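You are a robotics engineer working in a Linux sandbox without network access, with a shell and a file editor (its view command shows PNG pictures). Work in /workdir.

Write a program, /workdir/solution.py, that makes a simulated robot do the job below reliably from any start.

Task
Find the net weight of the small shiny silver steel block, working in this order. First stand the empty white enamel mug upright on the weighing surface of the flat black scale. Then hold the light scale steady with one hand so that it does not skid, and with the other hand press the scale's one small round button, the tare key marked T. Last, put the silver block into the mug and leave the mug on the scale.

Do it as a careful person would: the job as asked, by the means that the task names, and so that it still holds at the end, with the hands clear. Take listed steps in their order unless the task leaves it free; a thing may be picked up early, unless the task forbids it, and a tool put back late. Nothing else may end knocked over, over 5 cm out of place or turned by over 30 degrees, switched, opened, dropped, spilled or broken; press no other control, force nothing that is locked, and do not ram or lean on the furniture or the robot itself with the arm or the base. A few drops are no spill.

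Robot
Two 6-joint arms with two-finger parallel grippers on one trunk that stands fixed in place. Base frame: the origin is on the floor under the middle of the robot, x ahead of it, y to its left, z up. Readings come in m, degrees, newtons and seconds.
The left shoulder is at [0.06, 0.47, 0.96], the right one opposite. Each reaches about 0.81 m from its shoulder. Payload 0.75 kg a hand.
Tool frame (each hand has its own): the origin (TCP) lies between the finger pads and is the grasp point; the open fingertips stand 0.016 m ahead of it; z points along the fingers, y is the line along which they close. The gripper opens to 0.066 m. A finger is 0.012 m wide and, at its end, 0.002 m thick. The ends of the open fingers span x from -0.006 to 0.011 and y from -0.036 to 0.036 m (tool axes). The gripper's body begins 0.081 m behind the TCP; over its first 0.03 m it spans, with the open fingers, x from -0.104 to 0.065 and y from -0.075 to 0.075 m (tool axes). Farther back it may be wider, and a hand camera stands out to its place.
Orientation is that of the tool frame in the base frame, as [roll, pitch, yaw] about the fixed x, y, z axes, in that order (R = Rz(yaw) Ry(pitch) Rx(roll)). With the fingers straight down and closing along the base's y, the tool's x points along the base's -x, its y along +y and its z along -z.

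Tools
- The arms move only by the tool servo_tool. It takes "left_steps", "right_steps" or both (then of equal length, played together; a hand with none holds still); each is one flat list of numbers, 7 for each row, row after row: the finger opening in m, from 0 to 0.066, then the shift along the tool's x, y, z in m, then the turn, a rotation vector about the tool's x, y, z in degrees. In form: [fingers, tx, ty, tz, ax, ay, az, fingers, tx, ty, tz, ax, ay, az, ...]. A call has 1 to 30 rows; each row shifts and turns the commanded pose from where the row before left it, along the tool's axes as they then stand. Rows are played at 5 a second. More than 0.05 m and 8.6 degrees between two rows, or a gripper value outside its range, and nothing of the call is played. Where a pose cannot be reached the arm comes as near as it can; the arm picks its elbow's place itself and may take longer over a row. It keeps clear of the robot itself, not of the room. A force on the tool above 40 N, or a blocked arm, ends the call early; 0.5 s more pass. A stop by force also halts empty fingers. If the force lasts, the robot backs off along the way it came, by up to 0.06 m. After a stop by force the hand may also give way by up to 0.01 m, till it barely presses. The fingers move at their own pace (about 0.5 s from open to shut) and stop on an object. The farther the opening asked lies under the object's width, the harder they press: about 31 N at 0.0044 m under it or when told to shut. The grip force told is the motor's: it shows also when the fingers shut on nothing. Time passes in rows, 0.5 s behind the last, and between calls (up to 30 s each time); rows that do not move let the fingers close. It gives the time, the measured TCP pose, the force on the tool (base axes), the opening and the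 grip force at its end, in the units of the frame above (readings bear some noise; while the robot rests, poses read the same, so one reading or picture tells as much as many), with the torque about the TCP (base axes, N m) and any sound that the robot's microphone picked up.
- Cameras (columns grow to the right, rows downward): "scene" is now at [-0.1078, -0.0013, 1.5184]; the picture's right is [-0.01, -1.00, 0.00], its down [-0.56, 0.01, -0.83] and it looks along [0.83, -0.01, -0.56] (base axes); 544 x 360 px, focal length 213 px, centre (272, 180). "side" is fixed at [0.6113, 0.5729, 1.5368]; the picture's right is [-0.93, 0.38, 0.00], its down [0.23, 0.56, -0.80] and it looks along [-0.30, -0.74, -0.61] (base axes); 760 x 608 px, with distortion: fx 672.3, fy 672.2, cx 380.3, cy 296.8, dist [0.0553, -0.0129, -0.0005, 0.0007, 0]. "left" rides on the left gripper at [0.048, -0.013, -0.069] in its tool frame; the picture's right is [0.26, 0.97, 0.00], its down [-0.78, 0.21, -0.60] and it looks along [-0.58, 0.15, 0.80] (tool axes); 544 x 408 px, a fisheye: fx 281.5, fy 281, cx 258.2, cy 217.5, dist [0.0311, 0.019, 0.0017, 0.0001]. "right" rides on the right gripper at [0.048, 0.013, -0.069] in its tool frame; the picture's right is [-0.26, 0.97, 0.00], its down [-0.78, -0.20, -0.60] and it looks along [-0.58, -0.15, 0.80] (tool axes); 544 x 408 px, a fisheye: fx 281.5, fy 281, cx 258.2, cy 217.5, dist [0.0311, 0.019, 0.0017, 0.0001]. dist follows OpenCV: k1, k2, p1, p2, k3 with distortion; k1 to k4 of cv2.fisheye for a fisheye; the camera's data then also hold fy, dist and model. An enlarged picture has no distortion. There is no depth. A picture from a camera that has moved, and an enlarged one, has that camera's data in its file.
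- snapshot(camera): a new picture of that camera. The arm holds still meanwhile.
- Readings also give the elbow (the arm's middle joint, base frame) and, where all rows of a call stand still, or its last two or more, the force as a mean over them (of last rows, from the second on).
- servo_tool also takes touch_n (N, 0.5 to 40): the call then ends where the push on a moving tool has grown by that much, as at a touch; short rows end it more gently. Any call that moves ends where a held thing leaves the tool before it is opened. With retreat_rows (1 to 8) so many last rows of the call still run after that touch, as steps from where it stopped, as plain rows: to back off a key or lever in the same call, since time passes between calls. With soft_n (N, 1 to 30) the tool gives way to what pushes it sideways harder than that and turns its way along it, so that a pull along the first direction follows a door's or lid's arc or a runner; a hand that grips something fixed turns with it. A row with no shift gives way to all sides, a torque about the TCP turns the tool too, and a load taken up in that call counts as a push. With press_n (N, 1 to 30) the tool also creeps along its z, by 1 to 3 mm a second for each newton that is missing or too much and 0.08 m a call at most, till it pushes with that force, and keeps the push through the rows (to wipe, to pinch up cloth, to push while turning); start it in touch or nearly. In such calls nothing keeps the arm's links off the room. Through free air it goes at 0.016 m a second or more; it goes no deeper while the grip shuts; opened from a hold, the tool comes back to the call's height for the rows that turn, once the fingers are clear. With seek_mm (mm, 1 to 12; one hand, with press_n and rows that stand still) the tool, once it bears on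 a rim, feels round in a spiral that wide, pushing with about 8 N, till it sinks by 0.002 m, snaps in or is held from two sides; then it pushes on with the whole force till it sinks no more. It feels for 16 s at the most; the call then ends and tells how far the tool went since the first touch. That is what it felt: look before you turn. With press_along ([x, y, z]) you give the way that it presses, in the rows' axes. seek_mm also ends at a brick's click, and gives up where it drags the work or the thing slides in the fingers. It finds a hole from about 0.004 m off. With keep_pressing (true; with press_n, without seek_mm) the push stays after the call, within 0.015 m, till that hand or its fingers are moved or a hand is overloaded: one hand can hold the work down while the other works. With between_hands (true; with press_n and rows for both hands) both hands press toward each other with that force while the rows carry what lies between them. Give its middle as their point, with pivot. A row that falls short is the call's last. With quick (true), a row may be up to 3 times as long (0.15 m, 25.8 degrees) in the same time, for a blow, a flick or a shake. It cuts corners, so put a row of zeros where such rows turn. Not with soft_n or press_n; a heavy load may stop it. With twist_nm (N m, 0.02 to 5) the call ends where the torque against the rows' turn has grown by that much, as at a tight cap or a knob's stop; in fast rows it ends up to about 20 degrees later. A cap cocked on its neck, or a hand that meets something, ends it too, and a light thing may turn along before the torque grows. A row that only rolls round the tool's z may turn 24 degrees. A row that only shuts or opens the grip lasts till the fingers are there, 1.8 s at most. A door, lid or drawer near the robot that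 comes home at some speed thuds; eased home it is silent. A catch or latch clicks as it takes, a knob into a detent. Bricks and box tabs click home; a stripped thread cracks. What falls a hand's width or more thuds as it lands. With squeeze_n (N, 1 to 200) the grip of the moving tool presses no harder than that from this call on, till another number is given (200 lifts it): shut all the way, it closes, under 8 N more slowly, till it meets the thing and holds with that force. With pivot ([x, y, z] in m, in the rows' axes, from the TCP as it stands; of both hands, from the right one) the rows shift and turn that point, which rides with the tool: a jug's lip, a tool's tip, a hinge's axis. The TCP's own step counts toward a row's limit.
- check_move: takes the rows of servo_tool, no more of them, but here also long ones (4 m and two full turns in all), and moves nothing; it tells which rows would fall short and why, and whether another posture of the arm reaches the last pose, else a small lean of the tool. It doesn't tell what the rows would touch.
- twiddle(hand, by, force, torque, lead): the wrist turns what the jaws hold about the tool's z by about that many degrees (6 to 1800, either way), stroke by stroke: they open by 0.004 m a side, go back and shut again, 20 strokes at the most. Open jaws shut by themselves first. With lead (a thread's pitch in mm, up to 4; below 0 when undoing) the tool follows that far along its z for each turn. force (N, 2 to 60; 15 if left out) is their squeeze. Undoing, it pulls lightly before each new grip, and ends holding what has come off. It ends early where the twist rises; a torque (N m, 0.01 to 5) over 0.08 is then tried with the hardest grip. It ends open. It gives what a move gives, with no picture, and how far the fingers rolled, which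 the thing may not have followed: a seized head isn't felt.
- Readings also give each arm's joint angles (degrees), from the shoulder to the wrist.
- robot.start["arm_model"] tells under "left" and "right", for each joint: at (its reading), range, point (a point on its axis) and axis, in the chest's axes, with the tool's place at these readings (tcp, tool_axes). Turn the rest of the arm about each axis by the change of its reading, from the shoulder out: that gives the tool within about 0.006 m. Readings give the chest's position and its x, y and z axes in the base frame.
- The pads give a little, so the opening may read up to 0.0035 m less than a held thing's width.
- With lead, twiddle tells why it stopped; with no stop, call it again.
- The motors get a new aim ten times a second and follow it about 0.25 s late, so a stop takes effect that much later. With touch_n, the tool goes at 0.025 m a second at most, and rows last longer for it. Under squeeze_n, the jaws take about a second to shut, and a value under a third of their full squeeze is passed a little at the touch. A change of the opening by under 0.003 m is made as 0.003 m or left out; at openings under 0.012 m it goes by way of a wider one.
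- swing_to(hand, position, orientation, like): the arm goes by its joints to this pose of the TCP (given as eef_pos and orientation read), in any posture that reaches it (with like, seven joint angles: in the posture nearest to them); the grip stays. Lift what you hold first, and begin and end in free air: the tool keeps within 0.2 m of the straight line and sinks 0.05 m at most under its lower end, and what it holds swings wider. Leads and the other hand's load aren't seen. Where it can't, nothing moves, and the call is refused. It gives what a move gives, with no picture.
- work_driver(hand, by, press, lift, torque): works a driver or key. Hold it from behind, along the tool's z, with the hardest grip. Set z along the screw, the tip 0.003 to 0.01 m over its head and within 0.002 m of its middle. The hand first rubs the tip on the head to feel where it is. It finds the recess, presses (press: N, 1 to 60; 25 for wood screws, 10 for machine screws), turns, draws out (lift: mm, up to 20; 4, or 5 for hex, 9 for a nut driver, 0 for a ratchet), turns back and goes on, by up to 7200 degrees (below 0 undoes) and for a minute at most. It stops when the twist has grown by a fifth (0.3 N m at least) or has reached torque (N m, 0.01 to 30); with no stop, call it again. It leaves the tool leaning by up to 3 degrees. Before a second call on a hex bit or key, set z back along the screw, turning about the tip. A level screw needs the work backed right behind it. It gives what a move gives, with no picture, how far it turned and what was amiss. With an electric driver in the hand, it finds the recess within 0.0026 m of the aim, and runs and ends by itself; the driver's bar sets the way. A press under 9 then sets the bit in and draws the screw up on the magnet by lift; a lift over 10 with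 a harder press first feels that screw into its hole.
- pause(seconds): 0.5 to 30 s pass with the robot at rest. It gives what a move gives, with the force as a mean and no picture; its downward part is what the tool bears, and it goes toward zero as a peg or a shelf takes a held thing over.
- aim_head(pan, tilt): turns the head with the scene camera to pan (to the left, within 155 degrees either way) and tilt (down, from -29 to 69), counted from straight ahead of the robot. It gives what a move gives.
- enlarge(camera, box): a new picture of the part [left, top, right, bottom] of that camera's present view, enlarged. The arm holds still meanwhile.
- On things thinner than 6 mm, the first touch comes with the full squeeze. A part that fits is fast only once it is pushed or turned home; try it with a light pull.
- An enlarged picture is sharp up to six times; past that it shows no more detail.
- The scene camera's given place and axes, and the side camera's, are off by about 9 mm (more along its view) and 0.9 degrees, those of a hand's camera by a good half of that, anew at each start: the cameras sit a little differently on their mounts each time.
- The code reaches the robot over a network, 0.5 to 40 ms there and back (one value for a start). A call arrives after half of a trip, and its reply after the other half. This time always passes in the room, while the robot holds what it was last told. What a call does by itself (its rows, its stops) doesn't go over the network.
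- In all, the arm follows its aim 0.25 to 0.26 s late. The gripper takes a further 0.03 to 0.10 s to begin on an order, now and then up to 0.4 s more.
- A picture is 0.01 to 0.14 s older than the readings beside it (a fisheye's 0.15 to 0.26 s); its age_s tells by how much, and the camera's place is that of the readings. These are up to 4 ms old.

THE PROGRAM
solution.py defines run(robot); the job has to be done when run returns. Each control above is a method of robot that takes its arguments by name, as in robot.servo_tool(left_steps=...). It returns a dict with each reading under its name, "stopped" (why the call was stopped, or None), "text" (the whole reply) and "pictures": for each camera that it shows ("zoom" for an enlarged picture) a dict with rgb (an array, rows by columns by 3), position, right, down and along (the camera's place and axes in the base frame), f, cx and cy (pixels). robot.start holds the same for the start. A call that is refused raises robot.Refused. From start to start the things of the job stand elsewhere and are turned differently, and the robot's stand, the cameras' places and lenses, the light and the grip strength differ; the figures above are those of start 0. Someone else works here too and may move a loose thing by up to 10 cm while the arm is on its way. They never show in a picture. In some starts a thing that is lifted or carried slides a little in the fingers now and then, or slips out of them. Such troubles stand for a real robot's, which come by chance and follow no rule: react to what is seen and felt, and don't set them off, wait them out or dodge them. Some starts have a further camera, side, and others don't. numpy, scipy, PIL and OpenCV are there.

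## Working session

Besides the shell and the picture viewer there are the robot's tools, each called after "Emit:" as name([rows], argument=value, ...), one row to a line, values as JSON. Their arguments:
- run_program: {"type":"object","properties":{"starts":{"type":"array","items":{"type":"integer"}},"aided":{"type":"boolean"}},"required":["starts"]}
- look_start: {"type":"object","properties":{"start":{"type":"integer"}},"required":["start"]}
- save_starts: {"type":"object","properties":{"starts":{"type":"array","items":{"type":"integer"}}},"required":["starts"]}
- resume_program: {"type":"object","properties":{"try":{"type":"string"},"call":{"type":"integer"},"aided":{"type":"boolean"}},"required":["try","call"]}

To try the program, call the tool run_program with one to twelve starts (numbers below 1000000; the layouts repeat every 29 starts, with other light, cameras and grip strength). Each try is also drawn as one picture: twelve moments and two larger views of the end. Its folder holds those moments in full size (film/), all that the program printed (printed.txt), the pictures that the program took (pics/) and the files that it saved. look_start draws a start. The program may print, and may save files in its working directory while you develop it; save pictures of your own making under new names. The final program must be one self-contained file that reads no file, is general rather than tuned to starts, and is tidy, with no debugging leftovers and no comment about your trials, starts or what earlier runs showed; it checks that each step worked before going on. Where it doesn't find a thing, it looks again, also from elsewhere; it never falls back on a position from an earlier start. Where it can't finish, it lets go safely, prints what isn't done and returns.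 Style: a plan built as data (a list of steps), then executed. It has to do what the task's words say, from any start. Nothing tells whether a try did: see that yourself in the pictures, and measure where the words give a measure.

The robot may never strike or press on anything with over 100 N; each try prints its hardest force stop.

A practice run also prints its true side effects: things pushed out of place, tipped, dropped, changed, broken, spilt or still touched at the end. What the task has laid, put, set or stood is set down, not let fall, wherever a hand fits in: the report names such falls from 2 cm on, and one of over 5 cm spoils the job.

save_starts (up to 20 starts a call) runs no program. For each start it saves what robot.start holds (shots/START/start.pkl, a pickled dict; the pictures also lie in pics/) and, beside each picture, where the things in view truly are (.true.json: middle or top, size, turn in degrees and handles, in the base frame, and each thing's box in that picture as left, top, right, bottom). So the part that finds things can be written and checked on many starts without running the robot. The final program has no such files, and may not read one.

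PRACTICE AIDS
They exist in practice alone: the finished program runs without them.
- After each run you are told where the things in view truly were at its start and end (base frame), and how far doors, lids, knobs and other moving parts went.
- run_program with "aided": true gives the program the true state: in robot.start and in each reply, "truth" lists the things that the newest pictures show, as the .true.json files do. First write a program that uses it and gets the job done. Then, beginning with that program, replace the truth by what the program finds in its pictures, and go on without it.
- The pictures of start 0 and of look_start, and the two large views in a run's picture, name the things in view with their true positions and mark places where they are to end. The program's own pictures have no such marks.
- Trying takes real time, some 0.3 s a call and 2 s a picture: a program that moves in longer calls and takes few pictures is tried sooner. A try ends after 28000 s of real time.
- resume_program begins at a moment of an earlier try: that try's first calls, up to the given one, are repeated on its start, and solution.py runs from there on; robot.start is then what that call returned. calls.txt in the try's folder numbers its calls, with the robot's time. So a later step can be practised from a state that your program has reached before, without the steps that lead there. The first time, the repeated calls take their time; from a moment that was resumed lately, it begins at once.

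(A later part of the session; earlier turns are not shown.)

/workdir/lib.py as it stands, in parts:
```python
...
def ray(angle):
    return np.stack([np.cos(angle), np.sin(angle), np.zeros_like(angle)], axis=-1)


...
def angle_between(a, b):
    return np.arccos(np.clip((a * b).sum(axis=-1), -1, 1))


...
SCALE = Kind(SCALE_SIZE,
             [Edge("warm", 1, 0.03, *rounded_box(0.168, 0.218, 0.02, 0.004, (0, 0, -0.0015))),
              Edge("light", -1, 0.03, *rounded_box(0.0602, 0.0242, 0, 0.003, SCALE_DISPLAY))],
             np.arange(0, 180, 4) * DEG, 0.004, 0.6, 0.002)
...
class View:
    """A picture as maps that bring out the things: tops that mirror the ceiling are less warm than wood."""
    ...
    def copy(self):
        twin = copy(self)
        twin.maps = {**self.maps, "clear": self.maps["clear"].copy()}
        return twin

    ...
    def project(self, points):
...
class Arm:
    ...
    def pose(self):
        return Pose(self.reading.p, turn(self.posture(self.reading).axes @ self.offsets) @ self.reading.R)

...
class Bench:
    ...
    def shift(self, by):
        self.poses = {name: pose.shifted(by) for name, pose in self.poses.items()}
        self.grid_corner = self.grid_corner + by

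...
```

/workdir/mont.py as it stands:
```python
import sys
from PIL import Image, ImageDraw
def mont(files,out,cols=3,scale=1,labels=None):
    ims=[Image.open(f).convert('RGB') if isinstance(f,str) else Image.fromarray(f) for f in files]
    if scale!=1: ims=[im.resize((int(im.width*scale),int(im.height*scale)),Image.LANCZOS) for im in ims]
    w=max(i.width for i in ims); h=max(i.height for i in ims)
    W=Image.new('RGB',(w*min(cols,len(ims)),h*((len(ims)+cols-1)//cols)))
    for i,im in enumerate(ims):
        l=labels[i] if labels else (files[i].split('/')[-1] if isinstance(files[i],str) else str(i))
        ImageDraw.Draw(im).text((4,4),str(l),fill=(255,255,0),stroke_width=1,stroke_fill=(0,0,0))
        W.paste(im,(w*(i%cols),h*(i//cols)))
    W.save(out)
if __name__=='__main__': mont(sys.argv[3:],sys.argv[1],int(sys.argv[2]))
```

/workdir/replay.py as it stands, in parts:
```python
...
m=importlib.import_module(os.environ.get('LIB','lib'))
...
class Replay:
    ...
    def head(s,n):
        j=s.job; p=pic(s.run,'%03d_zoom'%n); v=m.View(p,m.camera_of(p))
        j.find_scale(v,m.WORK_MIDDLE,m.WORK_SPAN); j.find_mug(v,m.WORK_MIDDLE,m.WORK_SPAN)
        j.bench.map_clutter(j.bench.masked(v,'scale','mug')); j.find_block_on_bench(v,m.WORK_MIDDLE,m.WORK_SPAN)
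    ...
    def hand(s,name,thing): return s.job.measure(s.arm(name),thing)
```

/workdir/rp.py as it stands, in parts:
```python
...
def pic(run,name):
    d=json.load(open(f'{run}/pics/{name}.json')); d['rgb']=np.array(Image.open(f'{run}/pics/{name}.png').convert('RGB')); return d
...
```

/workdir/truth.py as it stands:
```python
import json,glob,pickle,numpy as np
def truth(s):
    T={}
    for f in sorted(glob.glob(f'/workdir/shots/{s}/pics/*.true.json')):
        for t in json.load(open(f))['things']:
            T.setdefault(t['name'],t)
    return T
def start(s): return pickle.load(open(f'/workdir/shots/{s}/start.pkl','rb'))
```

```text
truly, parts that move: parts scale tare button slides from 0 (shut) to 2 (open) mm: -0 at the start, -0 to 1.4 on the way, -0 at the end; tapper spindle slides from 0 (shut) to 12 (open) mm: 0 at the start, 0 to 0 on the way, 0 at the end; tapper crank turns from 0 (shut) to 4320 (open) degrees: 0 at the start, 0 to 0 on the way, 0 at the end; dial gauge plunger slides from 0 (shut) to 30 (open) mm: -0 at the start, -0 to -0 on the way, -0 at the end; paint shaker switch turns from 0 (shut) to 50 (open) degrees: -0 at the start, -0 to -0 on the way, -0 at the end; marker drawer slides from 0 (shut) to 328 (open) mm: 0 at the start, 0 to 0 on the way, 0 at the end; paint shaker cradle turns from -40 (shut) to 40 (open) degrees: -40 at the start, -40 to -40 on the way, -40 at the end; ultrasonic cleaner switch turns from 0 (shut) to 50 (open) degrees: -0 at the start, -0 to -0 on the way, -0 at the end
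Trying to have the scale within reach of both hands: the scale has been moved
Done; the display shows a net weight of 140 g.

start 1079: the program ran to its end; ended at 259 s after 174 calls; force stops 0; side effects: none; picture: runs/053_start1079/film.png
truly, at the start (base frame, m): enamel mug middle [0.42, 0.021, 0.94], turned 148.0 degrees; parts scale pan top [0.534, 0.258, 0.918], turned -2.0 degrees; parts scale middle [0.533, 0.24, 0.909], turned -2.0 degrees; hydraulic shop press middle [-2.18, -0.37, 0.765], turned 90.0 degrees; parts scale tare button middle [0.586, 0.152, 0.919], slid to -0.0 (shut 0.0, open 0.002); steel spacer block middle [0.303, 0.291, 0.907], turned 59.0 degrees; wire splice with sleeve middle [0.4, -0.45, 0.907], turned 100.0 degrees; tapper spindle middle [0.46, -0.71, 1.06], slid to 0.0 (shut 0.0, open 0.012); tinned lug on a board middle [0.4, -0.27, 0.911], turned -90.0 degrees; solder spool middle [0.5, -0.303, 0.914], turned -90.0 degrees; dial gauge plunger middle [0.55, -0.19, 1.054], slid to -0.0 (shut 0.0, open 0.03); marker drawer middle [0.476, -0.548, 0.765], slid to 0.0 (shut 0.0, open 0.328); dial gauge stand middle [0.563, -0.19, 0.995], turned -90.0 degrees; finishing rag middle [0.533, 0.464, 0.902], its own corners [[0.613, 0.428, 0.901], [0.609, 0.428, 0.903], [0.46, 0.431, 0.901], [0.457, 0.434, 0.901]], 55% lying open; paint shaker switch middle [0.654, 0.21, 0.929], turned to -0.0 degrees (shut 0.0, open 50.0)
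truly, at the end (base frame, m): enamel mug middle [0.545, 0.247, 0.958], turned 138.0 degrees; parts scale pan top [0.534, 0.258, 0.918], turned -2.0 degrees; parts scale middle [0.533, 0.24, 0.909], turned -2.0 degrees; hydraulic shop press middle [-2.18, -0.37, 0.765], turned 90.0 degrees; parts scale tare button middle [0.586, 0.152, 0.919], slid to -0.0 (shut 0.0, open 0.002); steel spacer block middle [0.573, 0.231, 0.943], turned 161.0 degrees; wire splice with sleeve middle [0.4, -0.45, 0.907], turned 100.0 degrees; powder coated bracket middle [0.34, 0.65, 0.917], turned 100.0 degrees; tinned lug on a board middle [0.4, -0.27, 0.911], turned -90.0 degrees; finishing rag middle [0.533, 0.464, 0.902], its own corners [[0.613, 0.428, 0.901], [0.609, 0.428, 0.903], [0.46, 0.431, 0.901], [0.457, 0.434, 0.901]], 55% lying open; gummed carburetor middle [0.42, 0.75, 0.926], turned 105.0 degrees; solder spool middle [0.5, -0.303, 0.914], turned -90.0 degrees; dial gauge plunger middle [0.55, -0.19, 1.054], slid to -0.0 (shut 0.0, open 0.03)
truly, parts that move: parts scale tare button slides from 0 (shut) to 2 (open) mm: -0 at the start, -0 to 1.8 on the way, -0 at the end; tapper spindle slides from 0 (shut) to 12 (open) mm: 0 at the start, 0 to 0 on the way, 0 at the end; dial gauge plunger slides from 0 (shut) to 30 (open) mm: -0 at the start, -0 to -0 on the way, -0 at the end; marker drawer slides from 0 (shut) to 328 (open) mm: 0 at the start, 0 to 0 on the way, 0 at the end; paint shaker switch turns from 0 (shut) to 50 (open) degrees: -0 at the start, -0 to -0 on the way, -0 at the end; paint shaker cradle turns from -40 (shut) to 40 (open) degrees: -40 at the start, -40 to -40 on the way, -40 at the end; tape drawer slides from 0 (shut) to 328 (open) mm: 0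 at the start, 0 to 0 on the way, 0 at the end; ultrasonic cleaner switch turns from 0 (shut) to 50 (open) degrees: -0 at the start, -0 to -0 on the way, -0 at the end
Trying to hold the scale and press its tare key: the mug has been moved
Done; the display shows a net weight of 140 g.

start 1080: the program ran to its end; ended at 280 s after 200 calls; force stops 0; side effects: none; picture: runs/053_start1080/film.png
truly, at the start (base frame, m): enamel mug middle [0.434, -0.121, 0.94], turned 57.0 degrees; parts scale pan top [0.428, 0.19, 0.918], turned 76.0 degrees; parts scale middle [0.445, 0.186, 0.909], turned 76.0 degrees; hydraulic shop press middle [-2.18, -0.47, 0.765], turned 90.0 degrees; parts scale tare button middle [0.542, 0.219, 0.919], slid to -0.0 (shut 0.0, open 0.002); steel spacer block middle [0.368, 0.021, 0.907], turned -51.0 degrees; wire splice with sleeve middle [0.4, -0.55, 0.907], turned 100.0 degrees; tinned lug on a board middle [0.4, -0.37, 0.911], turned -90.0 degrees; dial gauge plunger middle [0.55, -0.29, 1.054], slid to -0.0 (shut 0.0, open 0.03); solder spool middle [0.5, -0.403, 0.914], turned -90.0 degrees; tapper spindle middle [0.46, -0.81, 1.06], slid to 0.0 (shut 0.0, open 0.012); dial gauge stand middle [0.563, -0.29, 0.995], turned -90.0 degrees; tapper crank middle [0.46, -0.869, 1.151], turned to 0.0 degrees (shut 0.0, open 4320.0); finishing rag middle [0.533, 0.364, 0.902], its own corners [[0.613, 0.328, 0.901], [0.609, 0.328, 0.903], [0.46, 0.331, 0.901], [0.457, 0.334, 0.901]], 55% lying open
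truly, at the end (base frame, m): enamel mug middle [0.418, 0.195, 0.958], turned 110.0 degrees; parts scale pan top [0.428, 0.19, 0.918], turned 76.0 degrees; parts scale middle [0.445, 0.186, 0.909], turned 76.0 degrees; hydraulic shop press middle [-2.18, -0.47, 0.765], turned 90.0 degrees; parts scale tare button middle [0.542, 0.219, 0.919], slid to -0.0 (shut 0.0, open 0.002); steel spacer block middle [0.424, 0.18, 0.929], turned -40.0 degrees; powder coated bracket middle [0.34, 0.55, 0.917], turned 100.0 degrees; wire splice with sleeve middle [0.4, -0.55, 0.907], turned 100.0 degrees; tinned lug on a board middle [0.4, -0.37, 0.911], turned -90.0 degrees; gummed carburetor middle [0.42, 0.65, 0.926], turned 105.0 degrees; solder spool middle [0.5, -0.403, 0.914], turned -90.0 degrees; dial gauge plunger middle [0.55, -0.29, 1.054], slid to -0.0 (shut 0.0, open 0.03); finishing rag middle [0.533, 0.364, 0.902], its own corners [[0.613, 0.328, 0.901], [0.609, 0.328, 0.903], [0.46, 0.331, 0.901], [0.457, 0.334, 0.901]], 55% lying open; tapper spindle middle [0.46, -0.81, 1.06], slid to 0.0 (shut 0.0, open 0.012); dial gauge stand middle [0.563, -0.29, 0.995], turned -90.0 degrees; tapper crank middle [0.46, -0.869, 1.151], turned to 0.0 degrees (shut 0.0, open 4320.0)
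truly, parts that move: parts scale tare button slides from 0 (shut) to 2 (open) mm: -0 at the start, -0 to 1.5 on the way, -0 at the end; dial gauge plunger slides from 0 (shut) to 30 (open) mm: -0 at the start, -0 to -0 on the way, -0 at the end; tapper spindle slides from 0 (shut) to 12 (open) mm: 0 at the start, 0 to 0 on the way, 0 at the end; tapper crank turns from 0 (shut) to 4320 (open) degrees: 0 at the start, 0 to 0 on the way, 0 at the end; paint shaker switch turns from 0 (shut) to 50 (open) degrees: -0 at the start, -0 to -0 on the way, -0 at the end; tape drawer slides from 0 (shut) to 328 (open) mm: 0 at the start, 0 to 0 on the way, 0 at the end; screwdriver drawer slides from 0 (shut) to 328 (open) mm: -0 at the start, -0 to -0 on the way, -0 at the end; paint shaker cradle turns from -40 (shut) to 40 (open) degrees: -40 at the start, -40 to -40 on the way, -40 at the end
Done; the display shows a net weight of 140 g.

start 1081: the program ran to its end; ended at 303 s after 206 calls; force stops 0; side effects: none; picture: runs/053_start1081/film.png
truly, at the start (base frame, m): enamel mug middle [0.405, -0.138, 0.94], turned -168.0 degrees; parts scale pan top [0.495, 0.119, 0.918], turned 116.0 degrees; parts scale middle [0.511, 0.127, 0.909], turned 116.0 degrees; parts scale tare button middle [0.564, 0.215, 0.919], slid to -0.0 (shut 0.0, open 0.002); steel spacer block middle [0.297, 0.106, 0.907], turned 81.0 degrees; finishing rag middle [0.533, 0.314, 0.902], its own corners [[0.613, 0.279, 0.901], [0.609, 0.279, 0.903], [0.46, 0.281, 0.901], [0.457, 0.284, 0.901]], 55% lying open; dial gauge plunger middle [0.55, -0.34, 1.054], slid to -0.0 (shut 0.0, open 0.03); powder coated bracket middle [0.34, 0.5, 0.917], turned 100.0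 degrees; tinned lug on a board middle [0.4, -0.42, 0.911], turned -90.0 degrees; paint shaker switch middle [0.654, 0.06, 0.929], turned to -0.0 degrees (shut 0.0, open 50.0); tape drawer middle [0.476, 0.253, 0.765], slid to 0.0 (shut 0.0, open 0.328); dial gauge stand middle [0.563, -0.34, 0.995], turned -90.0 degrees; soldering iron lead middle [0.624, -0.194, 0.906]
truly, at the end (base frame, m): enamel mug middle [0.485, 0.129, 0.958], turned 127.0 degrees; parts scale pan top [0.496, 0.121, 0.918], turned 116.0 degrees; parts scale middle [0.512, 0.129, 0.909], turned 116.0 degrees; parts scale tare button middle [0.565, 0.216, 0.919], slid to -0.0 (shut 0.0, open 0.002); steel spacer block middle [0.504, 0.106, 0.943], turned -39.0 degrees; powder coated bracket middle [0.34, 0.5, 0.917], turned 100.0 degrees; tinned lug on a board middle [0.4, -0.42, 0.911], turned -90.0 degrees; gummed carburetor middle [0.42, 0.6, 0.926], turned 105.0 degrees; wire splice with sleeve middle [0.4, -0.6, 0.907], turned 100.0 degrees; dial gauge plunger middle [0.55, -0.34, 1.054], slid to -0.0 (shut 0.0, open 0.03); solder spool middle [0.5, -0.452, 0.914], turned -90.0 degrees; dial gauge stand middle [0.563, -0.34, 0.995], turned -90.0 degrees; finishing rag middle [0.533, 0.314, 0.902], its own corners [[0.613, 0.279, 0.901], [0.609, 0.279, 0.903], [0.46, 0.281, 0.901], [0.457, 0.284, 0.901]], 55% lying open
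truly, parts that move: parts scale tare button slides from 0 (shut) to 2 (open) mm: -0 at the start, -0 to 1.2 on the way, -0 at the end; dial gauge plunger slides from 0 (shut) to 30 (open) mm: -0 at the start, -0 to -0 on the way, -0 at the end; paint shaker switch turns from 0 (shut) to 50 (open) degrees: -0 at the start, -0 to -0 on the way, -0 at the end; tape drawer slides from 0 (shut) to 328 (open) mm: 0 at the start, 0 to 0 on the way, 0 at the end; paint shaker cradle turns from -40 (shut) to 40 (open) degrees: -40 at the start, -40 to -40 on the way, -40 at the end; screwdriver drawer slides from 0 (shut) to 328 (open) mm: -0 at the start, -0 to -0 on the way, -0 at the end; soldering station dial turns from 0 (shut) to 200 (open) degrees: 0 at the start, 0 to 0 on the way, 0 at the end; ultrasonic cleaner switch turns from 0 (shut) to 50 (open) degrees: -0 at the start, -0 to -0 on the way, -0 at the end
Trying to stand the mug on the scale: the mug is not where it was
Done; the display shows a net weight of 140 g.

start 1082: the program ran to its end; ended at 287 s after 195 calls; force stops 0; side effects: none; picture: runs/053_start1082/film.png
truly, at the start (base frame, m): enamel mug middle [0.505, -0.089, 0.94], turned 74.0 degrees; parts scale pan top [0.575, 0.107, 0.918], turned 97.0 degrees; parts scale middle [0.593, 0.109, 0.909], turned 97.0 degrees; hydraulic shop press middle [-2.08, -0.47, 0.765], turned 90.0 degrees; parts scale tare button middle [0.672, 0.174, 0.919], slid to -0.0 (shut 0.0, open 0.002); steel spacer block middle [0.425, 0.223, 0.907], turned -9.0 degrees; wire splice with sleeve middle [0.5, -0.55, 0.907], turned 100.0 degrees; tinned lug on a board middle [0.5, -0.37, 0.911], turned -90.0 degrees; solder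 spool middle [0.6, -0.403, 0.914], turned -90.0 degrees; dial gauge plunger middle [0.65, -0.29, 1.054], slid to -0.0 (shut 0.0, open 0.03); tapper spindle middle [0.56, -0.81, 1.06], slid to 0.0 (shut 0.0, open 0.012)
truly, at the end (base frame, m): enamel mug middle [0.562, 0.106, 0.958], turned 91.0 degrees; parts scale pan top [0.575, 0.107, 0.918], turned 97.0 degrees; parts scale middle [0.593, 0.109, 0.909], turned 97.0 degrees; hydraulic shop press middle [-2.08, -0.47, 0.765], turned 90.0 degrees; parts scale tare button middle [0.672, 0.174, 0.919], slid to -0.0 (shut 0.0, open 0.002); steel spacer block middle [0.575, 0.081, 0.942], turned 152.0 degrees; powder coated bracket middle [0.44, 0.55, 0.917], turned 100.0 degrees; wire splice with sleeve middle [0.5, -0.55, 0.907], turned 100.0 degrees; tinned lug on a board middle [0.5, -0.37, 0.911], turned -90.0 degrees; gummed carburetor middle [0.52, 0.65, 0.926], turned 105.0 degrees; solder spool middle [0.6, -0.403, 0.914], turned -90.0 degrees
truly, parts that move: parts scale tare button slides from 0 (shut) to 2 (open) mm: -0 at the start, -0 to 1.1 on the way, -0 at the end; dial gauge plunger slides from 0 (shut) to 30 (open) mm: -0 at the start, -0 to -0 on the way, -0 at the end; tapper spindle slides from 0 (shut) to 12 (open) mm: 0 at the start, 0 to 0 on the way, 0 at the end; paint shaker switch turns from 0 (shut) to 50 (open) degrees: -0 at the start, -0 to -0 on the way, -0 at the end; screwdriver drawer slides from 0 (shut) to 328 (open) mm: 0 at the start, 0 to 0 on the way, 0 at the end; soldering station dial turns from 0 (shut) to 200 (open) degrees: 0 at the start, 0 to 0 on the way, 0 at the end; tape drawer slides from 0 (shut) to 328 (open) mm: 0 at the start, 0 to 0 on the way,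 0 at the end; paint shaker cradle turns from -40 (shut) to 40 (open) degrees: -40 at the start, -40 to -40 on the way, -40 at the end
Trying to stand the mug on the scale: the mug has been moved
Trying to put the block into the mug: the block is not where it was
Done; the display shows a net weight of 140 g.

start 1083: the program ran to its end; ended at 238 s after 169 calls; force stops 1, the hardest at 40 N; side effects: none; picture: runs/053_start1083/film.png
truly, at the start (base frame, m): enamel mug middle [0.429, -0.018, 0.94], turned -54.0 degrees; parts scale pan top [0.524, 0.265, 0.918], turned -105.0 degrees; parts scale middle [0.507, 0.27, 0.909], turned -105.0 degrees; hydraulic shop press middle [-2.18, -0.37, 0.765], turned 90.0 degrees; parts scale tare button middle [0.41, 0.239, 0.919], slid to -0.0 (shut 0.0, open 0.002); steel spacer block middle [0.327, 0.115, 0.907], turned 71.0 degrees; wire splice with sleeve middle [0.4, -0.45, 0.907], turned 100.0 degrees; tapper spindle middle [0.46, -0.71, 1.06], slid to 0.0 (shut 0.0, open 0.012); tinned lug on a board middle [0.4, -0.27, 0.911], turned -90.0 degrees; tapper crank middle [0.46, -0.769, 1.151], turned to 0.0 degrees (shut 0.0, open 4320.0); solder spool middle [0.5, -0.303, 0.914], turned -90.0 degrees; dial gauge plunger middle [0.55, -0.19, 1.054], slid to -0.0 (shut 0.0, open 0.03); marker drawer middle [0.476, -0.548, 0.765], slid to 0.0 (shut 0.0, open 0.328); finishing rag middle [0.533, 0.464, 0.902], its own corners [[0.613, 0.428, 0.901], [0.609, 0.428, 0.903], [0.46, 0.431, 0.901], [0.457, 0.434, 0.901]], 55% lying open; paint shaker switch middle [0.654, 0.21, 0.929], turned to -0.0 degrees (shut 0.0, open 50.0); dial gauge stand middle [0.563, -0.19, 0.995], turned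 -90.0 degrees
truly, at the end (base frame, m): enamel mug middle [0.523, 0.21, 0.958], turned -77.0 degrees; parts scale pan top [0.516, 0.227, 0.918], turned -105.0 degrees; parts scale middle [0.498, 0.231, 0.909], turned -105.0 degrees; hydraulic shop press middle [-2.18, -0.37, 0.765], turned 90.0 degrees; parts scale tare button middle [0.401, 0.2, 0.919], slid to -0.0 (shut 0.0, open 0.002); steel spacer block middle [0.531, 0.22, 0.929], turned 138.0 degrees; wire splice with sleeve middle [0.4, -0.45, 0.907], turned 100.0 degrees; powder coated bracket middle [0.34, 0.65, 0.917], turned 100.0 degrees; tapper spindle middle [0.46, -0.71, 1.06], slid to 0.0 (shut 0.0, open 0.012); tinned lug on a board middle [0.4, -0.27, 0.911], turned -90.0 degrees; tapper crank middle [0.46, -0.769, 1.151], turned to 0.0 degrees (shut 0.0, open 4320.0); finishing rag middle [0.533, 0.464, 0.902], its own corners [[0.613, 0.428, 0.901], [0.609, 0.428, 0.903], [0.46, 0.431, 0.901], [0.457, 0.434, 0.901]], 55% lying open; gummed carburetor middle [0.42, 0.75, 0.926], turned 105.0 degrees; solder spool middle [0.5, -0.303, 0.914], turned -90.0 degrees; dial gauge plunger middle [0.55, -0.19, 1.054], slid to -0.0 (shut 0.0, open 0.03)
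truly, parts that move: parts scale tare button slides from 0 (shut) to 2 (open) mm: -0 at the start, -0 to 1.3 on the way, -0 at the end; tapper spindle slides from 0 (shut) to 12 (open) mm: 0 at the start, 0 to 0 on the way, 0 at the end; tapper crank turns from 0 (shut) to 4320 (open) degrees: 0 at the start, 0 to 0 on the way, 0 at the end; dial gauge plunger slides from 0 (shut) to 30 (open) mm: -0 at the start, -0 to -0 on the way, -0 at the end; marker drawer slides from 0 (shut) to 328 (open) mm: 0 at the start, 0 to 0 on the way, 0 at the end; paint shaker switch turns from 0 (shut) to 50 (open) degrees: -0 at the start, -0 to -0 on the way, -0 at the end; paint shaker cradle turns from -40 (shut) to 40 (open) degrees: -40 at the start, -40 to -40 on the way, -40 at the end; tape drawer slides from 0 (shut) to 328 (open) mm: 0 at the start, 0 to 0 on the way, 0 at the end
Done; the display shows a net weight of 140 g.
```

View /workdir/runs/053_start1075/film.png

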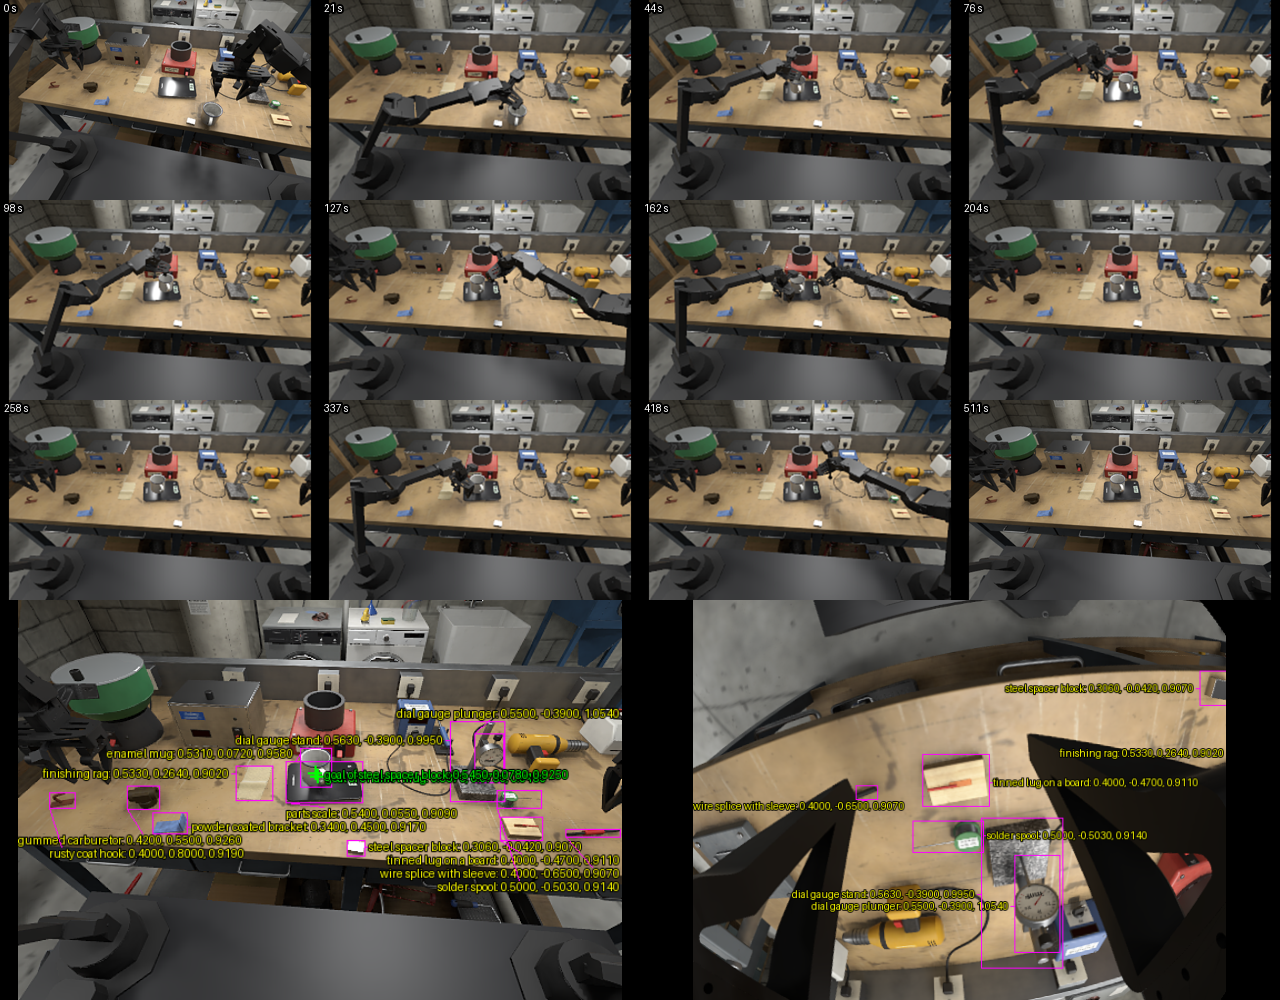

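```bash
cd /workdir && ls runs/053_start1075 runs/053_start1075/pics | head -120; head -c 1500 runs/053_start1075/calls.txt; cat dev.py; cat mk nv
```

```text
runs/053_start1075:
calls.txt
film
film.png
pics
printed.txt
solution.py

runs/053_start1075/pics:
000_left.json
000_left.png
000_right.json
000_right.png
000_scene.json
000_scene.png
000_side.json
000_side.png
004_scene.json
004_scene.png
005_zoom.json
005_zoom.png
010_left.json
010_left.png
015_left.json
015_left.png
020_left.json
020_left.png
039_zoom.json
039_zoom.png
051_zoom.json
051_zoom.png
056_right.json
056_right.png
066_left.json
066_left.png
071_left.json
071_left.png
077_zoom.json
077_zoom.png
082_left.json
082_left.png
087_left.json
087_left.png
092_left.json
092_left.png
102_zoom.json
102_zoom.png
116_zoom.json
116_zoom.png
121_right.json
121_right.png
130_left.json
130_left.png
135_left.json
135_left.png
136_zoom.json
136_zoom.png
139_left.json
139_left.png
140_zoom.json
140_zoom.png
149_right.json
149_right.png
150_zoom.json
150_zoom.png
154_right.json
154_right.png
155_zoom.json
155_zoom.png
189_zoom.json
189_zoom.png
190_zoom.json
190_zoom.png
191_zoom.json
191_zoom.png
195_right.json
195_right.png
204_left.json
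204_left.png
209_left.json
209_left.png
210_zoom.json
210_zoom.png
213_left.json
213_left.png
214_zoom.json
214_zoom.png
224_right.json
224_right.png
234_zoom.json
234_zoom.png
238_right.json
238_right.png
247_left.json
247_left.png
251_left.json
251_left.png
252_zoom.json
252_zoom.png
255_left.json
255_left.png
256_zoom.json
256_zoom.png
266_right.json
266_right.png
267_zoom.json
267_zoom.png
270_right.json
270_right.png
271_zoom.json
271_zoom.png
304_zoom.json
304_zoom.png
305_zoom.json
305_zoom.png
306_zoom.json
306_zoom.png
310_right.json
310_right.png
319_left.json
1 1.2 s swing_to
2 3.1 s swing_to
3 4.2 s aim_head
4 4.3 s snapshot
5 4.3 s enlarge
6 9.8 s servo_tool
7 10.8 s servo_tool
8 11.8 s pause
9 11.9 s snapshot
10 14.7 s servo_tool
11 15.7 s servo_tool
12 16.7 s pause
13 16.7 s snapshot
14 19.1 s servo_tool
15 20.2 s servo_tool
16 21.2 s pause
17 21.3 s snapshot
18 23.0 s servo_tool
19 24.1 s servo_tool
20 25.3 s servo_tool
21 26.2 s servo_tool
22 27.2 s servo_tool
23 28.1 s servo_tool
24 29.1 s servo_tool
25 30.0 s servo_tool
26 31.0 s servo_tool
27 32.5 s servo_tool
28 34.0 s servo_tool
29 35.1 s servo_tool
30 36.9 s servo_tool
31 38.4 s servo_tool
32 40.0 s servo_tool
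33 40.0 s enlarge
34 41.1 s servo_tool
35 42.1 s servo_tool
36 43.0 s servo_tool
37 44.0 s servo_tool
38 45.3 s servo_tool
39 47.1 s servo_tool
40 47.8 s servo_tool
41 50.8 s servo_tool
42 51.5 s swing_to
43 51.6 s enlarge
44 56.9 s servo_tool
45 57.9 s servo_tool
46 58.9 s pause
47 58.9 s snapshot
48 61.0 s servo_tool
49 61.7 s servo_tool
50 64.7 s servo_tool
51 65.4 s swing_to
52 69.2 s servo_tool
53 70.2 s servo_tool
54 71.2 s pause
55 71.3 s snapshot
56 73.7 s servo_tool
57 74.7 s servo_tool
58 75.7 s pause
59 75.7 s snapshot
60 77.8 s servo_tool
61 78.5 s servo_tool
62 81.1 s servo_tool
63 81.8 s swing_to
64 81.9 s enlarge
65 87.6 s servo_tool
66 88.5 s servo_tool
67 89.5 s pause
68 89.6 s snapshot
69 91.7 s servo_tool
70 92.7 s servo_tool
71 93.7 s pause
72 93.7 s snapshot
73 96.2 s servo_tool
74 97.3 s servo_tool
75 98.4 s pause
76 98.4 s snapshot
77 100.2

# ======================================================================================= DEV ONLY
import pickle as _pk, time as _time, traceback as _tb
np.set_printoptions(precision=1, suppress=True, linewidth=200)
_T = {}; _LOG = []; _now = [0]
def _say(*a): open('notes.txt', 'a').write('%3d %5.1f ' % (len(_LOG), _now[0]) + ' '.join(str(v) for v in a) + '\n')
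def _things(r):
    t = r.get('truth') or []
    return {o['name']: o for o in (t['things'] if isinstance(t, dict) and 'things' in t else t)}
def _true(name):
    o = _T.get({'scale': 'parts scale', 'mug': 'enamel mug', 'block': 'steel spacer block'}[name])
    if not o: return None
    p = np.array(o['centre']) + UP * o['size'][2] / 2
    if name == 'mug': p = p - .016 * ray(o['yaw'] * DEG)
    return level(p, o['yaw'] * DEG)
class _Proxy:
    def __init__(s, r): s._r = r; s.start = r.start; s.Refused = r.Refused; _T.update(_things(r.start))
    def __getattr__(s, n):
        f = getattr(s._r, n)
        def g(**k):
            try: r = f(**k)
            except s._r.Refused as e: _say('REFUSED', n, e); raise
            _T.update(_things(r)); _now[0] = r.get('t', _now[0])
            keep = dict(r)
            if n not in ('snapshot', 'enlarge'): keep.pop('pictures', None)
            _LOG.append((n, '', k, keep))
            if r.get('stopped') or 'heard' in r.get('text', ''): _say('   !!', n, r.get('stopped'), r['text'].partition('heard')[2][:60].replace('\n', ' '))
            return r
        return g
def _wrap(cls, name, after):
    f = getattr(cls, name)
    def g(*a, **k):
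        out = f(*a, **k); after(out, *a, **k); return out
    setattr(cls, name, g)
def _desc(a, P):
    j = a.posture(P); return '%s[t%d r%d s%.3f]' % (a.side[0], angle_between(P.R[:, 2], -UP) / DEG, j.angles[5] / DEG, j.stretch)
def _errs(job):
    out = []
    for n, P in job.bench.poses.items():
        t = _true(n)
        if t is not None:
            m = 180 if n == 'block' else 360
            out += [n, (P.p - t.p) * 1e3, '%.1f' % (((P.yaw - t.yaw) / DEG + m / 2) % m - m / 2)]
        else: out += [n, P.p * 1e3]
    return out
_wrap(Arm, 'nudge', lambda o, a, goal, *x, **k: _say('     nudge', a.side[0], 'miss', (a.pose(TIP) - goal(TIP)) * 1e3, 'sag', (a.reading.p - a.aim.p) * 1e3, 'rot', turn_of(a.pose.R @ goal.R.T) / DEG, 'F', _LOG[-1][3][a.side + '_wrist_force'], 'w', a.width))
_wrap(Arm, 'travel', lambda o, a, goal, *x, **k: _say('   travel', _desc(a, goal), goal.p * 1e3, 'sag', (a.reading.p - a.aim.p) * 1e3, 'rot', turn_of(a.pose.R @ goal.R.T) / DEG))
_wrap(Arm, 'grip', lambda o, a, *x, **k: _say('   grip', a.side[0], x, 'w', a.width, _LOG[-1][3][a.side + '_gripper_force'], 'sag', (a.reading.p - a.aim.p) * 1e3))
_wrap(Arm, 'learn_lean', lambda o, a, seen, yaw: _say('     lean', a.side[0], 'seen', turn_of(turn(UP * yaw) @ seen.pose.R.T) / DEG, 'sd', np.sqrt(np.diag(seen.covariance)[3:]) / DEG, 'offs', a.offsets / DEG))
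_wrap(Job, 'survey', lambda o, j: _say('SURVEY', *_errs(j), 'end %.1f' % j.bench.end_evidence))
_wrap(Job, 'measure', lambda o, j, a, n, *x, **k: _say('  MEASURE', a.side[0], n, 'ok' if o else 'FAILED', *_errs(j)))
_wrap(Arm, 'press', lambda o, a, goal, *x, **k: _say('   READ press', a.side[0], o, 'miss', (a.pose(TIP) - goal(TIP)) * 1e3, 'bear %.1f' % (a.bearing_on * 1e3), 'F', _LOG[-1][3][a.side + '_wrist_force'], 'scale', _T and _true('scale').p * 1e3))
_wrap(Job, 'weigh', lambda o, j: _say('READ weigh', o, 'scale', _T and _true('scale').p * 1e3))
_wrap(Job, 'check_hold', lambda o, j, p: _say('   READ hold', p.pinched, 'w', p.holder.width, 'bear %.1f' % (p.holder.bearing_on * 1e3), 'scale', _T and _true('scale').p * 1e3))
_best_fit = best_fit
def best_fit(view, kind, poses, spread):
    kn = 'scale' if kind is SCALE else 'mug' if kind is MUG else 'block'
    poses = list(poses); f = _best_fit(view, kind, poses, spread)
    _LOG.append(('locate', kn, dict(camera=(view.camera.p, view.camera.R), poses=[(P.p, P.R) for P in poses], spread=spread, size=kind.size, clear=np.packbits(view.maps['clear'] > 0)), dict(points=None if not f else view.project(f.pose(np.vstack([e.points for e in kind.edges]))))))
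    _say('     locate', kn, f and '%.2f %d/%d sd %.1f' % (f.share, f.count, len(kind.edges[0].points), 1e3 * np.trace(f.covariance[:2, :2]) ** .5)); return f
_cp = Job.check_place
def _check_place(j, view, name, known):
    f = locate(view, j.bench.kinds[name], known, (0.11, 0.11))
    _say('   READ place', name, 'hand' if view.lens.get('model') == 'fisheye' else 'head', f and ('%.2f %d off %.0f' % (f.share, f.count, 1e3 * apart(f.pose.p, known))))
    return _cp(j, view, name, known)
Job.check_place = _check_place
_feasible = feasible
def feasible(plan, trouble):
    _say('  plan', type(plan).__name__, '%.1f' % plan.cost, *(['goal t%d' % (angle_between(plan.goal.R[:, 2], -UP) / DEG), 'grip t%d' % (angle_between(plan.grip.R[:, 2], -UP) / DEG)] if isinstance(plan, Move) and plan.cost < np.inf else [plan.holder.side, plan.pinched] if isinstance(plan, Tare) else []))
    return _feasible(plan, trouble)
_pick = Job.pick
def _pk2(j, name, plan):
    _say('  plan pick', name, '%.1f' % plan.cost, 'goal t%d' % (angle_between(plan.goal.R[:, 2], -UP) / DEG), 'grip t%d' % (angle_between(plan.grip.R[:, 2], -UP) / DEG)); return _pick(j, name, plan)
Job.pick = _pk2
_init = Setback.__init__
def _sb(s, *a): _init(s, *a); _say('SETBACK', *a)
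Setback.__init__ = _sb
_run = run
def run(robot):
    try: _run(_Proxy(robot))
    except Exception: _say(_tb.format_exc()); raise
    finally: _say('END'); _pk.dump(_LOG, open('log.pkl', 'wb'))
#!/bin/bash
cd /workdir; cat src/p[0-9]_*.py > lib.py
if [ "$1" = final ]; then cp lib.py solution.py; else cat lib.py dev.py $2 > solution.py; fi
python3 -c "import solution" && wc -l lib.py
#!/bin/bash
# brief notes: nv RUN [from to] (with a range: everything)
if [ -z "$2" ]; then grep -E 'SURVEY|SETBACK|plan|grip|!!|MEASURE|REFUSED|Error|READ' $1/notes.txt | sed -E 's/ +/ /g; s/np.float64//; s/sag \[[^]]*\]//' | cut -c1-140
else awk -v a=$2 -v b=$3 '$1>=a && $1<=b' $1/notes.txt | sed -E 's/ +/ /g' | cut -c1-150; fi
```

```bash
cd /workdir && P=runs/053_start1075/pics; ls $P | grep png | tr '\n' ' '; python3 mont.py /tmp/a.png 3 $P/121_right.png $P/149_right.png $P/154_right.png $P/224_right.png $P/266_right.png $P/270_right.png; cat replay.py | head -60; cat rp.py | head -60
```

```text
000_left.png 000_right.png 000_scene.png 000_side.png 004_scene.png 005_zoom.png 010_left.png 015_left.png 020_left.png 039_zoom.png 051_zoom.png 056_right.png 066_left.png 071_left.png 077_zoom.png 082_left.png 087_left.png 092_left.png 102_zoom.png 116_zoom.png 121_right.png 130_left.png 135_left.png 136_zoom.png 139_left.png 140_zoom.png 149_right.png 150_zoom.png 154_right.png 155_zoom.png 189_zoom.png 190_zoom.png 191_zoom.png 195_right.png 204_left.png 209_left.png 210_zoom.png 213_left.png 214_zoom.png 224_right.png 234_zoom.png 238_right.png 247_left.png 251_left.png 252_zoom.png 255_left.png 256_zoom.png 266_right.png 267_zoom.png 270_right.png 271_zoom.png 304_zoom.png 305_zoom.png 306_zoom.png 310_right.png 319_left.png 323_left.png 324_zoom.png 327_left.png 328_zoom.png 338_right.png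 339_zoom.png 342_right.png 343_zoom.png 371_zoom.png 375_right.png 384_left.png 388_left.png 389_zoom.png 392_left.png 393_zoom.png 402_right.png 403_zoom.png 407_right.png 408_zoom.png 442_zoom.png 443_zoom.png 444_zoom.png # replay a try's looks offline: Replay(run).hand('227_left','block') / .head(212)
import sys,json,numpy as np,cv2,importlib,os
m=importlib.import_module(os.environ.get('LIB','lib'))
from rp import pic
from truth import start
from scipy.spatial.transform import Rotation
np.set_printoptions(precision=1,suppress=True,linewidth=170)
S0=start(0)
NOM={s:m.Pose(S0[s+'_eef_pos'],Rotation.from_euler('xyz',S0[s+'_orientation'],degrees=True).as_matrix()).inverse()*m.camera_of(S0['pictures'][s]) for s in m.SHOULDERS}
def reply(side,p,width=.066):
    P=m.camera_of(p)*NOM[side].inverse()
    return {side+'_eef_pos':P.p,side+'_orientation':Rotation.from_matrix(P.R).as_euler('xyz',degrees=True),side+'_width':width,'text':'','pictures':{side:p}}
class Replay:
    def __init__(s,run):
        s.run=run; a,b=(reply(x,pic(run,'000_'+x)) for x in m.SHOULDERS); s.start={**a,**b,'pictures':{**a['pictures'],**b['pictures']}}
        s.job=m.Job(s)
    def pause(s,**k): return s.now
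    def snapshot(s,**k): return s.now
    def head(s,n):
        j=s.job; p=pic(s.run,'%03d_zoom'%n); v=m.View(p,m.camera_of(p))
        j.find_scale(v,m.WORK_MIDDLE,m.WORK_SPAN); j.find_mug(v,m.WORK_MIDDLE,m.WORK_SPAN)
        j.bench.map_clutter(j.bench.masked(v,'scale','mug')); j.find_block_on_bench(v,m.WORK_MIDDLE,m.WORK_SPAN)
    def arm(s,name):
        side=name.split('_')[1]; s.now=reply(side,pic(s.run,name)); arm=s.job.arms[side=='right']
        o=s.job.other(arm); o.aim=o.home; return arm
    def hand(s,name,thing): return s.job.measure(s.arm(name),thing)
# replay survey on saved zooms: rp.py RUN n1 n2 ...
import sys,json,numpy as np,cv2
from PIL import Image
import lib; from lib import *
from mont import mont
np.set_printoptions(precision=1,suppress=True,linewidth=170)
def pic(run,name):
    d=json.load(open(f'{run}/pics/{name}.json')); d['rgb']=np.array(Image.open(f'{run}/pics/{name}.png').convert('RGB')); return d
if __name__=='__main__':
    run=sys.argv[1]; job=Job.__new__(Job); job.bench=Bench(); job.looks=[]; ims=[]; lab=[]
    for n in sys.argv[2:]:
        p=pic(run,'%03d_zoom'%int(n)); v=View(p,camera_of(p))
        ok=job.find_scale(v,WORK_MIDDLE,WORK_SPAN); m=job.find_mug(v,WORK_MIDDLE,WORK_SPAN); b=job.bench
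        S,M=b.poses['scale'],b.poses['mug']
        print(n,ok,m,'scale',S.p*1e3,'%.0f'%(S.yaw/DEG),'ev %.2f'%b.end_evidence,'mug',M.p*1e3,'off',(S.inverse()(M.p)-SCALE_PAN)*1e3,job.mug_stands())
        im=p['rgb'].copy()
        for P,K,c in((S,SCALE,(0,255,0)),(M,MUG,(255,0,255))):
            for u in v.project(P(np.vstack([e.points for e in K.edges]))): cv2.circle(im,(int(u[0]),int(u[1])),0,c,-1)
        u=v.project(S.p).astype(int); ims.append(cv2.resize(im[max(u[1]-70,0):u[1]+50,max(u[0]-80,0):u[0]+80],None,fx=2,fy=2)); lab.append(n)
    mont(ims,'/tmp/b.png',4,1,lab)
```

View /tmp/a.png

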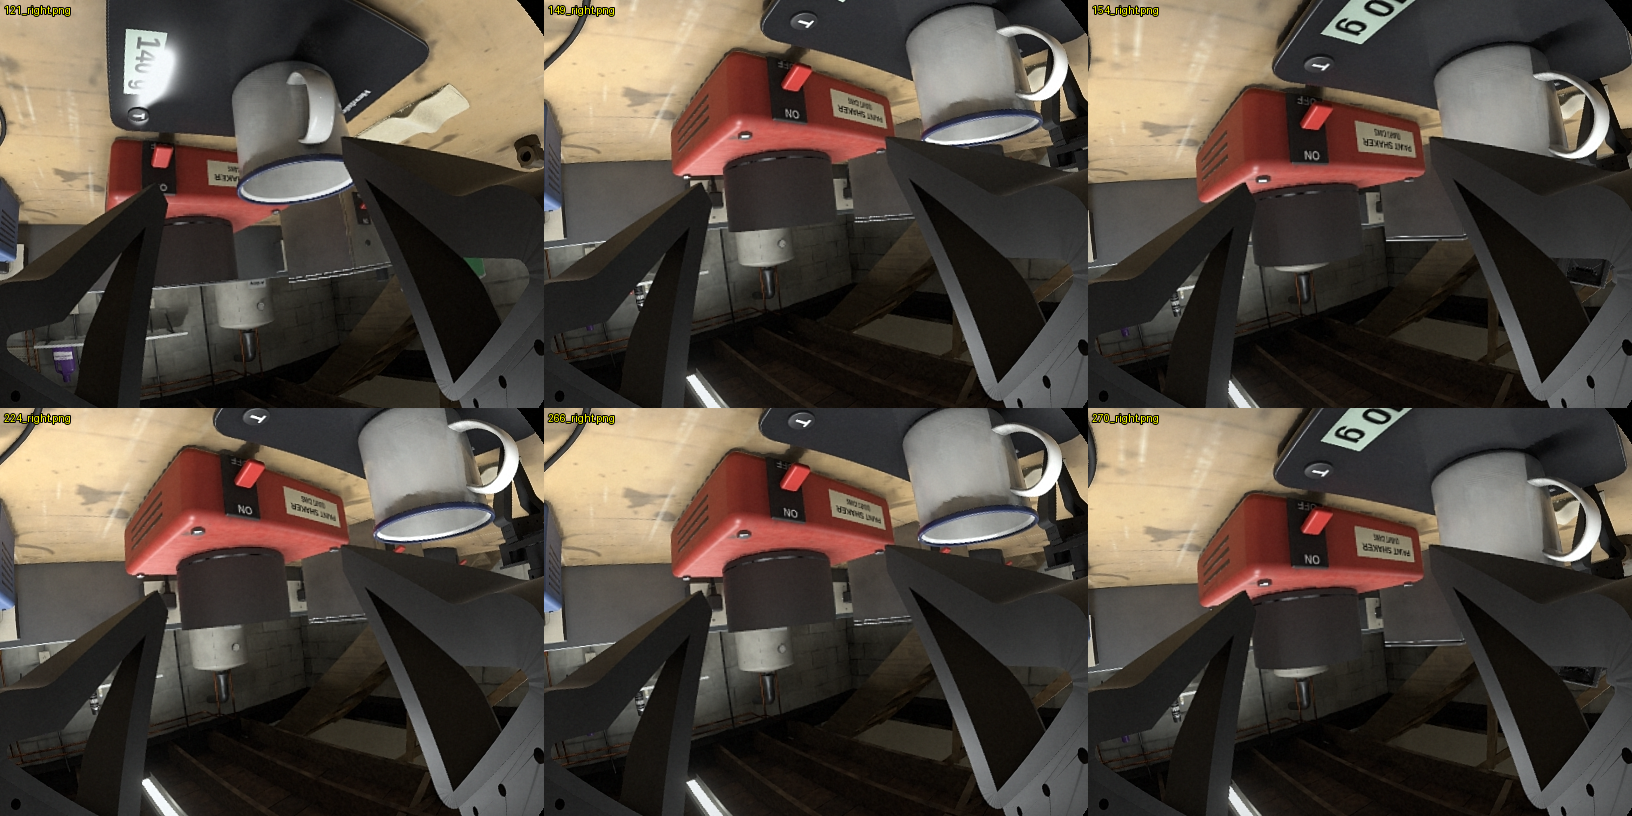

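```bash
cd /workdir && cat > /tmp/r1.py <<'E'
import sys; sys.path.insert(0,'/workdir')
from replay import *
from mont import mont
R=Replay('runs/053_start1075'); j=R.job
print([ (a.side,a.mount.share,a.mount.count) for a in j.arms])
R.head(5)
ims=[];lab=[]
def h(n,thing='scale',show=True):
    v=R.hand(n,thing); a=j.arms[n.endswith('right')]
    S=j.bench.poses['scale']
    print(n,bool(v),'scale',S.p*1e3,'%.1f'%(S.yaw/m.DEG),'key',S(m.SCALE_KEY)*1e3,'offs',a.offsets/m.DEG,'tip',a.pose(m.TIP)*1e3,'tilt %.0f'%(m.angle_between(a.pose.R[:,2],-m.UP)/m.DEG))
    if show:
        p=pic(R.run,n); v=m.View(p,a.camera); im=p['rgb'].copy()
        for u in v.project(S(np.vstack([e.points for e in m.SCALE.edges]))): cv2.circle(im,(int(u[0]),int(u[1])),1,(0,255,0),-1)
        for u in v.project(S(m.SCALE_KEY+0.008*m.ray(np.arange(0,6.3,.3)))): cv2.circle(im,(int(u[0]),int(u[1])),0,(255,0,255),-1)
        ims.append(im[:220]); lab.append(n)
h('010_left',show=False); R.head(51); h('056_right'); h('066_left',show=False); R.head(116); h('121_right'); h('130_left',show=False)
j.bench.shift(0*m.UP)
h('149_right'); h('154_right')
R.head(189); h('195_right'); h('224_right'); R.head(234); h('238_right'); h('266_right'); h('270_right')
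mont(ims,'/tmp/a.png',3,1,lab)
E
python3 /tmp/r1.py
```

```text
[('left', np.float64(0.8977272727272727), np.int64(79)), ('right', np.float64(0.8777777777777778), np.int64(79))]
010_left True scale [542.5  61.4 915.5] 7.8 key [608.6 -16.4 918.5] offs [-0.  -1.5 -2.2 -1.  -1.2] tip [ 487.8  109.7 1032.6] tilt 21
056_right True scale [517.4  32.2 905.1] 5.5 key [580.4 -48.2 908.1] offs [ 0.2  5.   3.7  3.1 -0.1] tip [ 454.7  -29.9 1061.1] tilt 22
066_left True scale [542.4  61.  917.9] 8.0 key [608.8 -16.6 920.9] offs [-0.  -1.5 -2.2 -1.  -1.2] tip [ 472.4   87.1 1029.7] tilt 21
121_right True scale [529.6  39.8 903.5] 6.7 key [594.4 -39.1 906.5] offs [ 0.3  4.4  3.4  2.6 -1. ] tip [ 485.1   -4.  1015.6] tilt 31
130_left True scale [541.7  61.3 917.7] 7.9 key [607.9 -16.4 920.7] offs [-0.  -1.5 -2.2 -1.  -1.2] tip [ 468.2  108.9 1003.6] tilt 20
149_right False scale [541.7  61.3 917.7] 7.9 key [607.9 -16.4 920.7] offs [ 0.3  4.4  3.4  2.6 -1. ] tip [ 568.8  -68.3 1017.2] tilt 45
154_right True scale [520.5  51.2 914.7] 5.1 key [582.9 -29.6 917.7] offs [ 0.3  4.4  3.4  2.6 -1. ] tip [560.6 -49.3 983.4] tilt 45
195_right True scale [528.4  39.4 905.6] 6.5 key [592.8 -39.8 908.6] offs [ 0.3  4.4  3.4  2.6 -1. ] tip [ 486.4   -4.7 1020.4] tilt 30
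224_right True scale [537.6  56.7 905.4] 2.5 key [596.2 -26.9 908.4] offs [ 0.3  4.4  3.4  2.6 -1. ] tip [ 568.8  -67.1 1026. ] tilt 45
238_right True scale [527.8  39.5 905.5] 6.5 key [592.3 -39.7 908.5] offs [ 0.3  4.4  3.4  2.6 -1. ] tip [ 484.6   -2.9 1021.4] tilt 30
266_right True scale [508.7  45.1 905.1] 8.8 key [576.2 -31.5 908.1] offs [ 0.3  4.4  3.4  2.6 -1. ] tip [ 567.5  -68.6 1024.6] tilt 45
270_right True scale [527.1  55.5 908.1] 2.9 key [586.3 -27.7 911.1] offs [ 0.3  4.4  3.4  2.6 -1. ] tip [557.  -52.1 986.6] tilt 45
```

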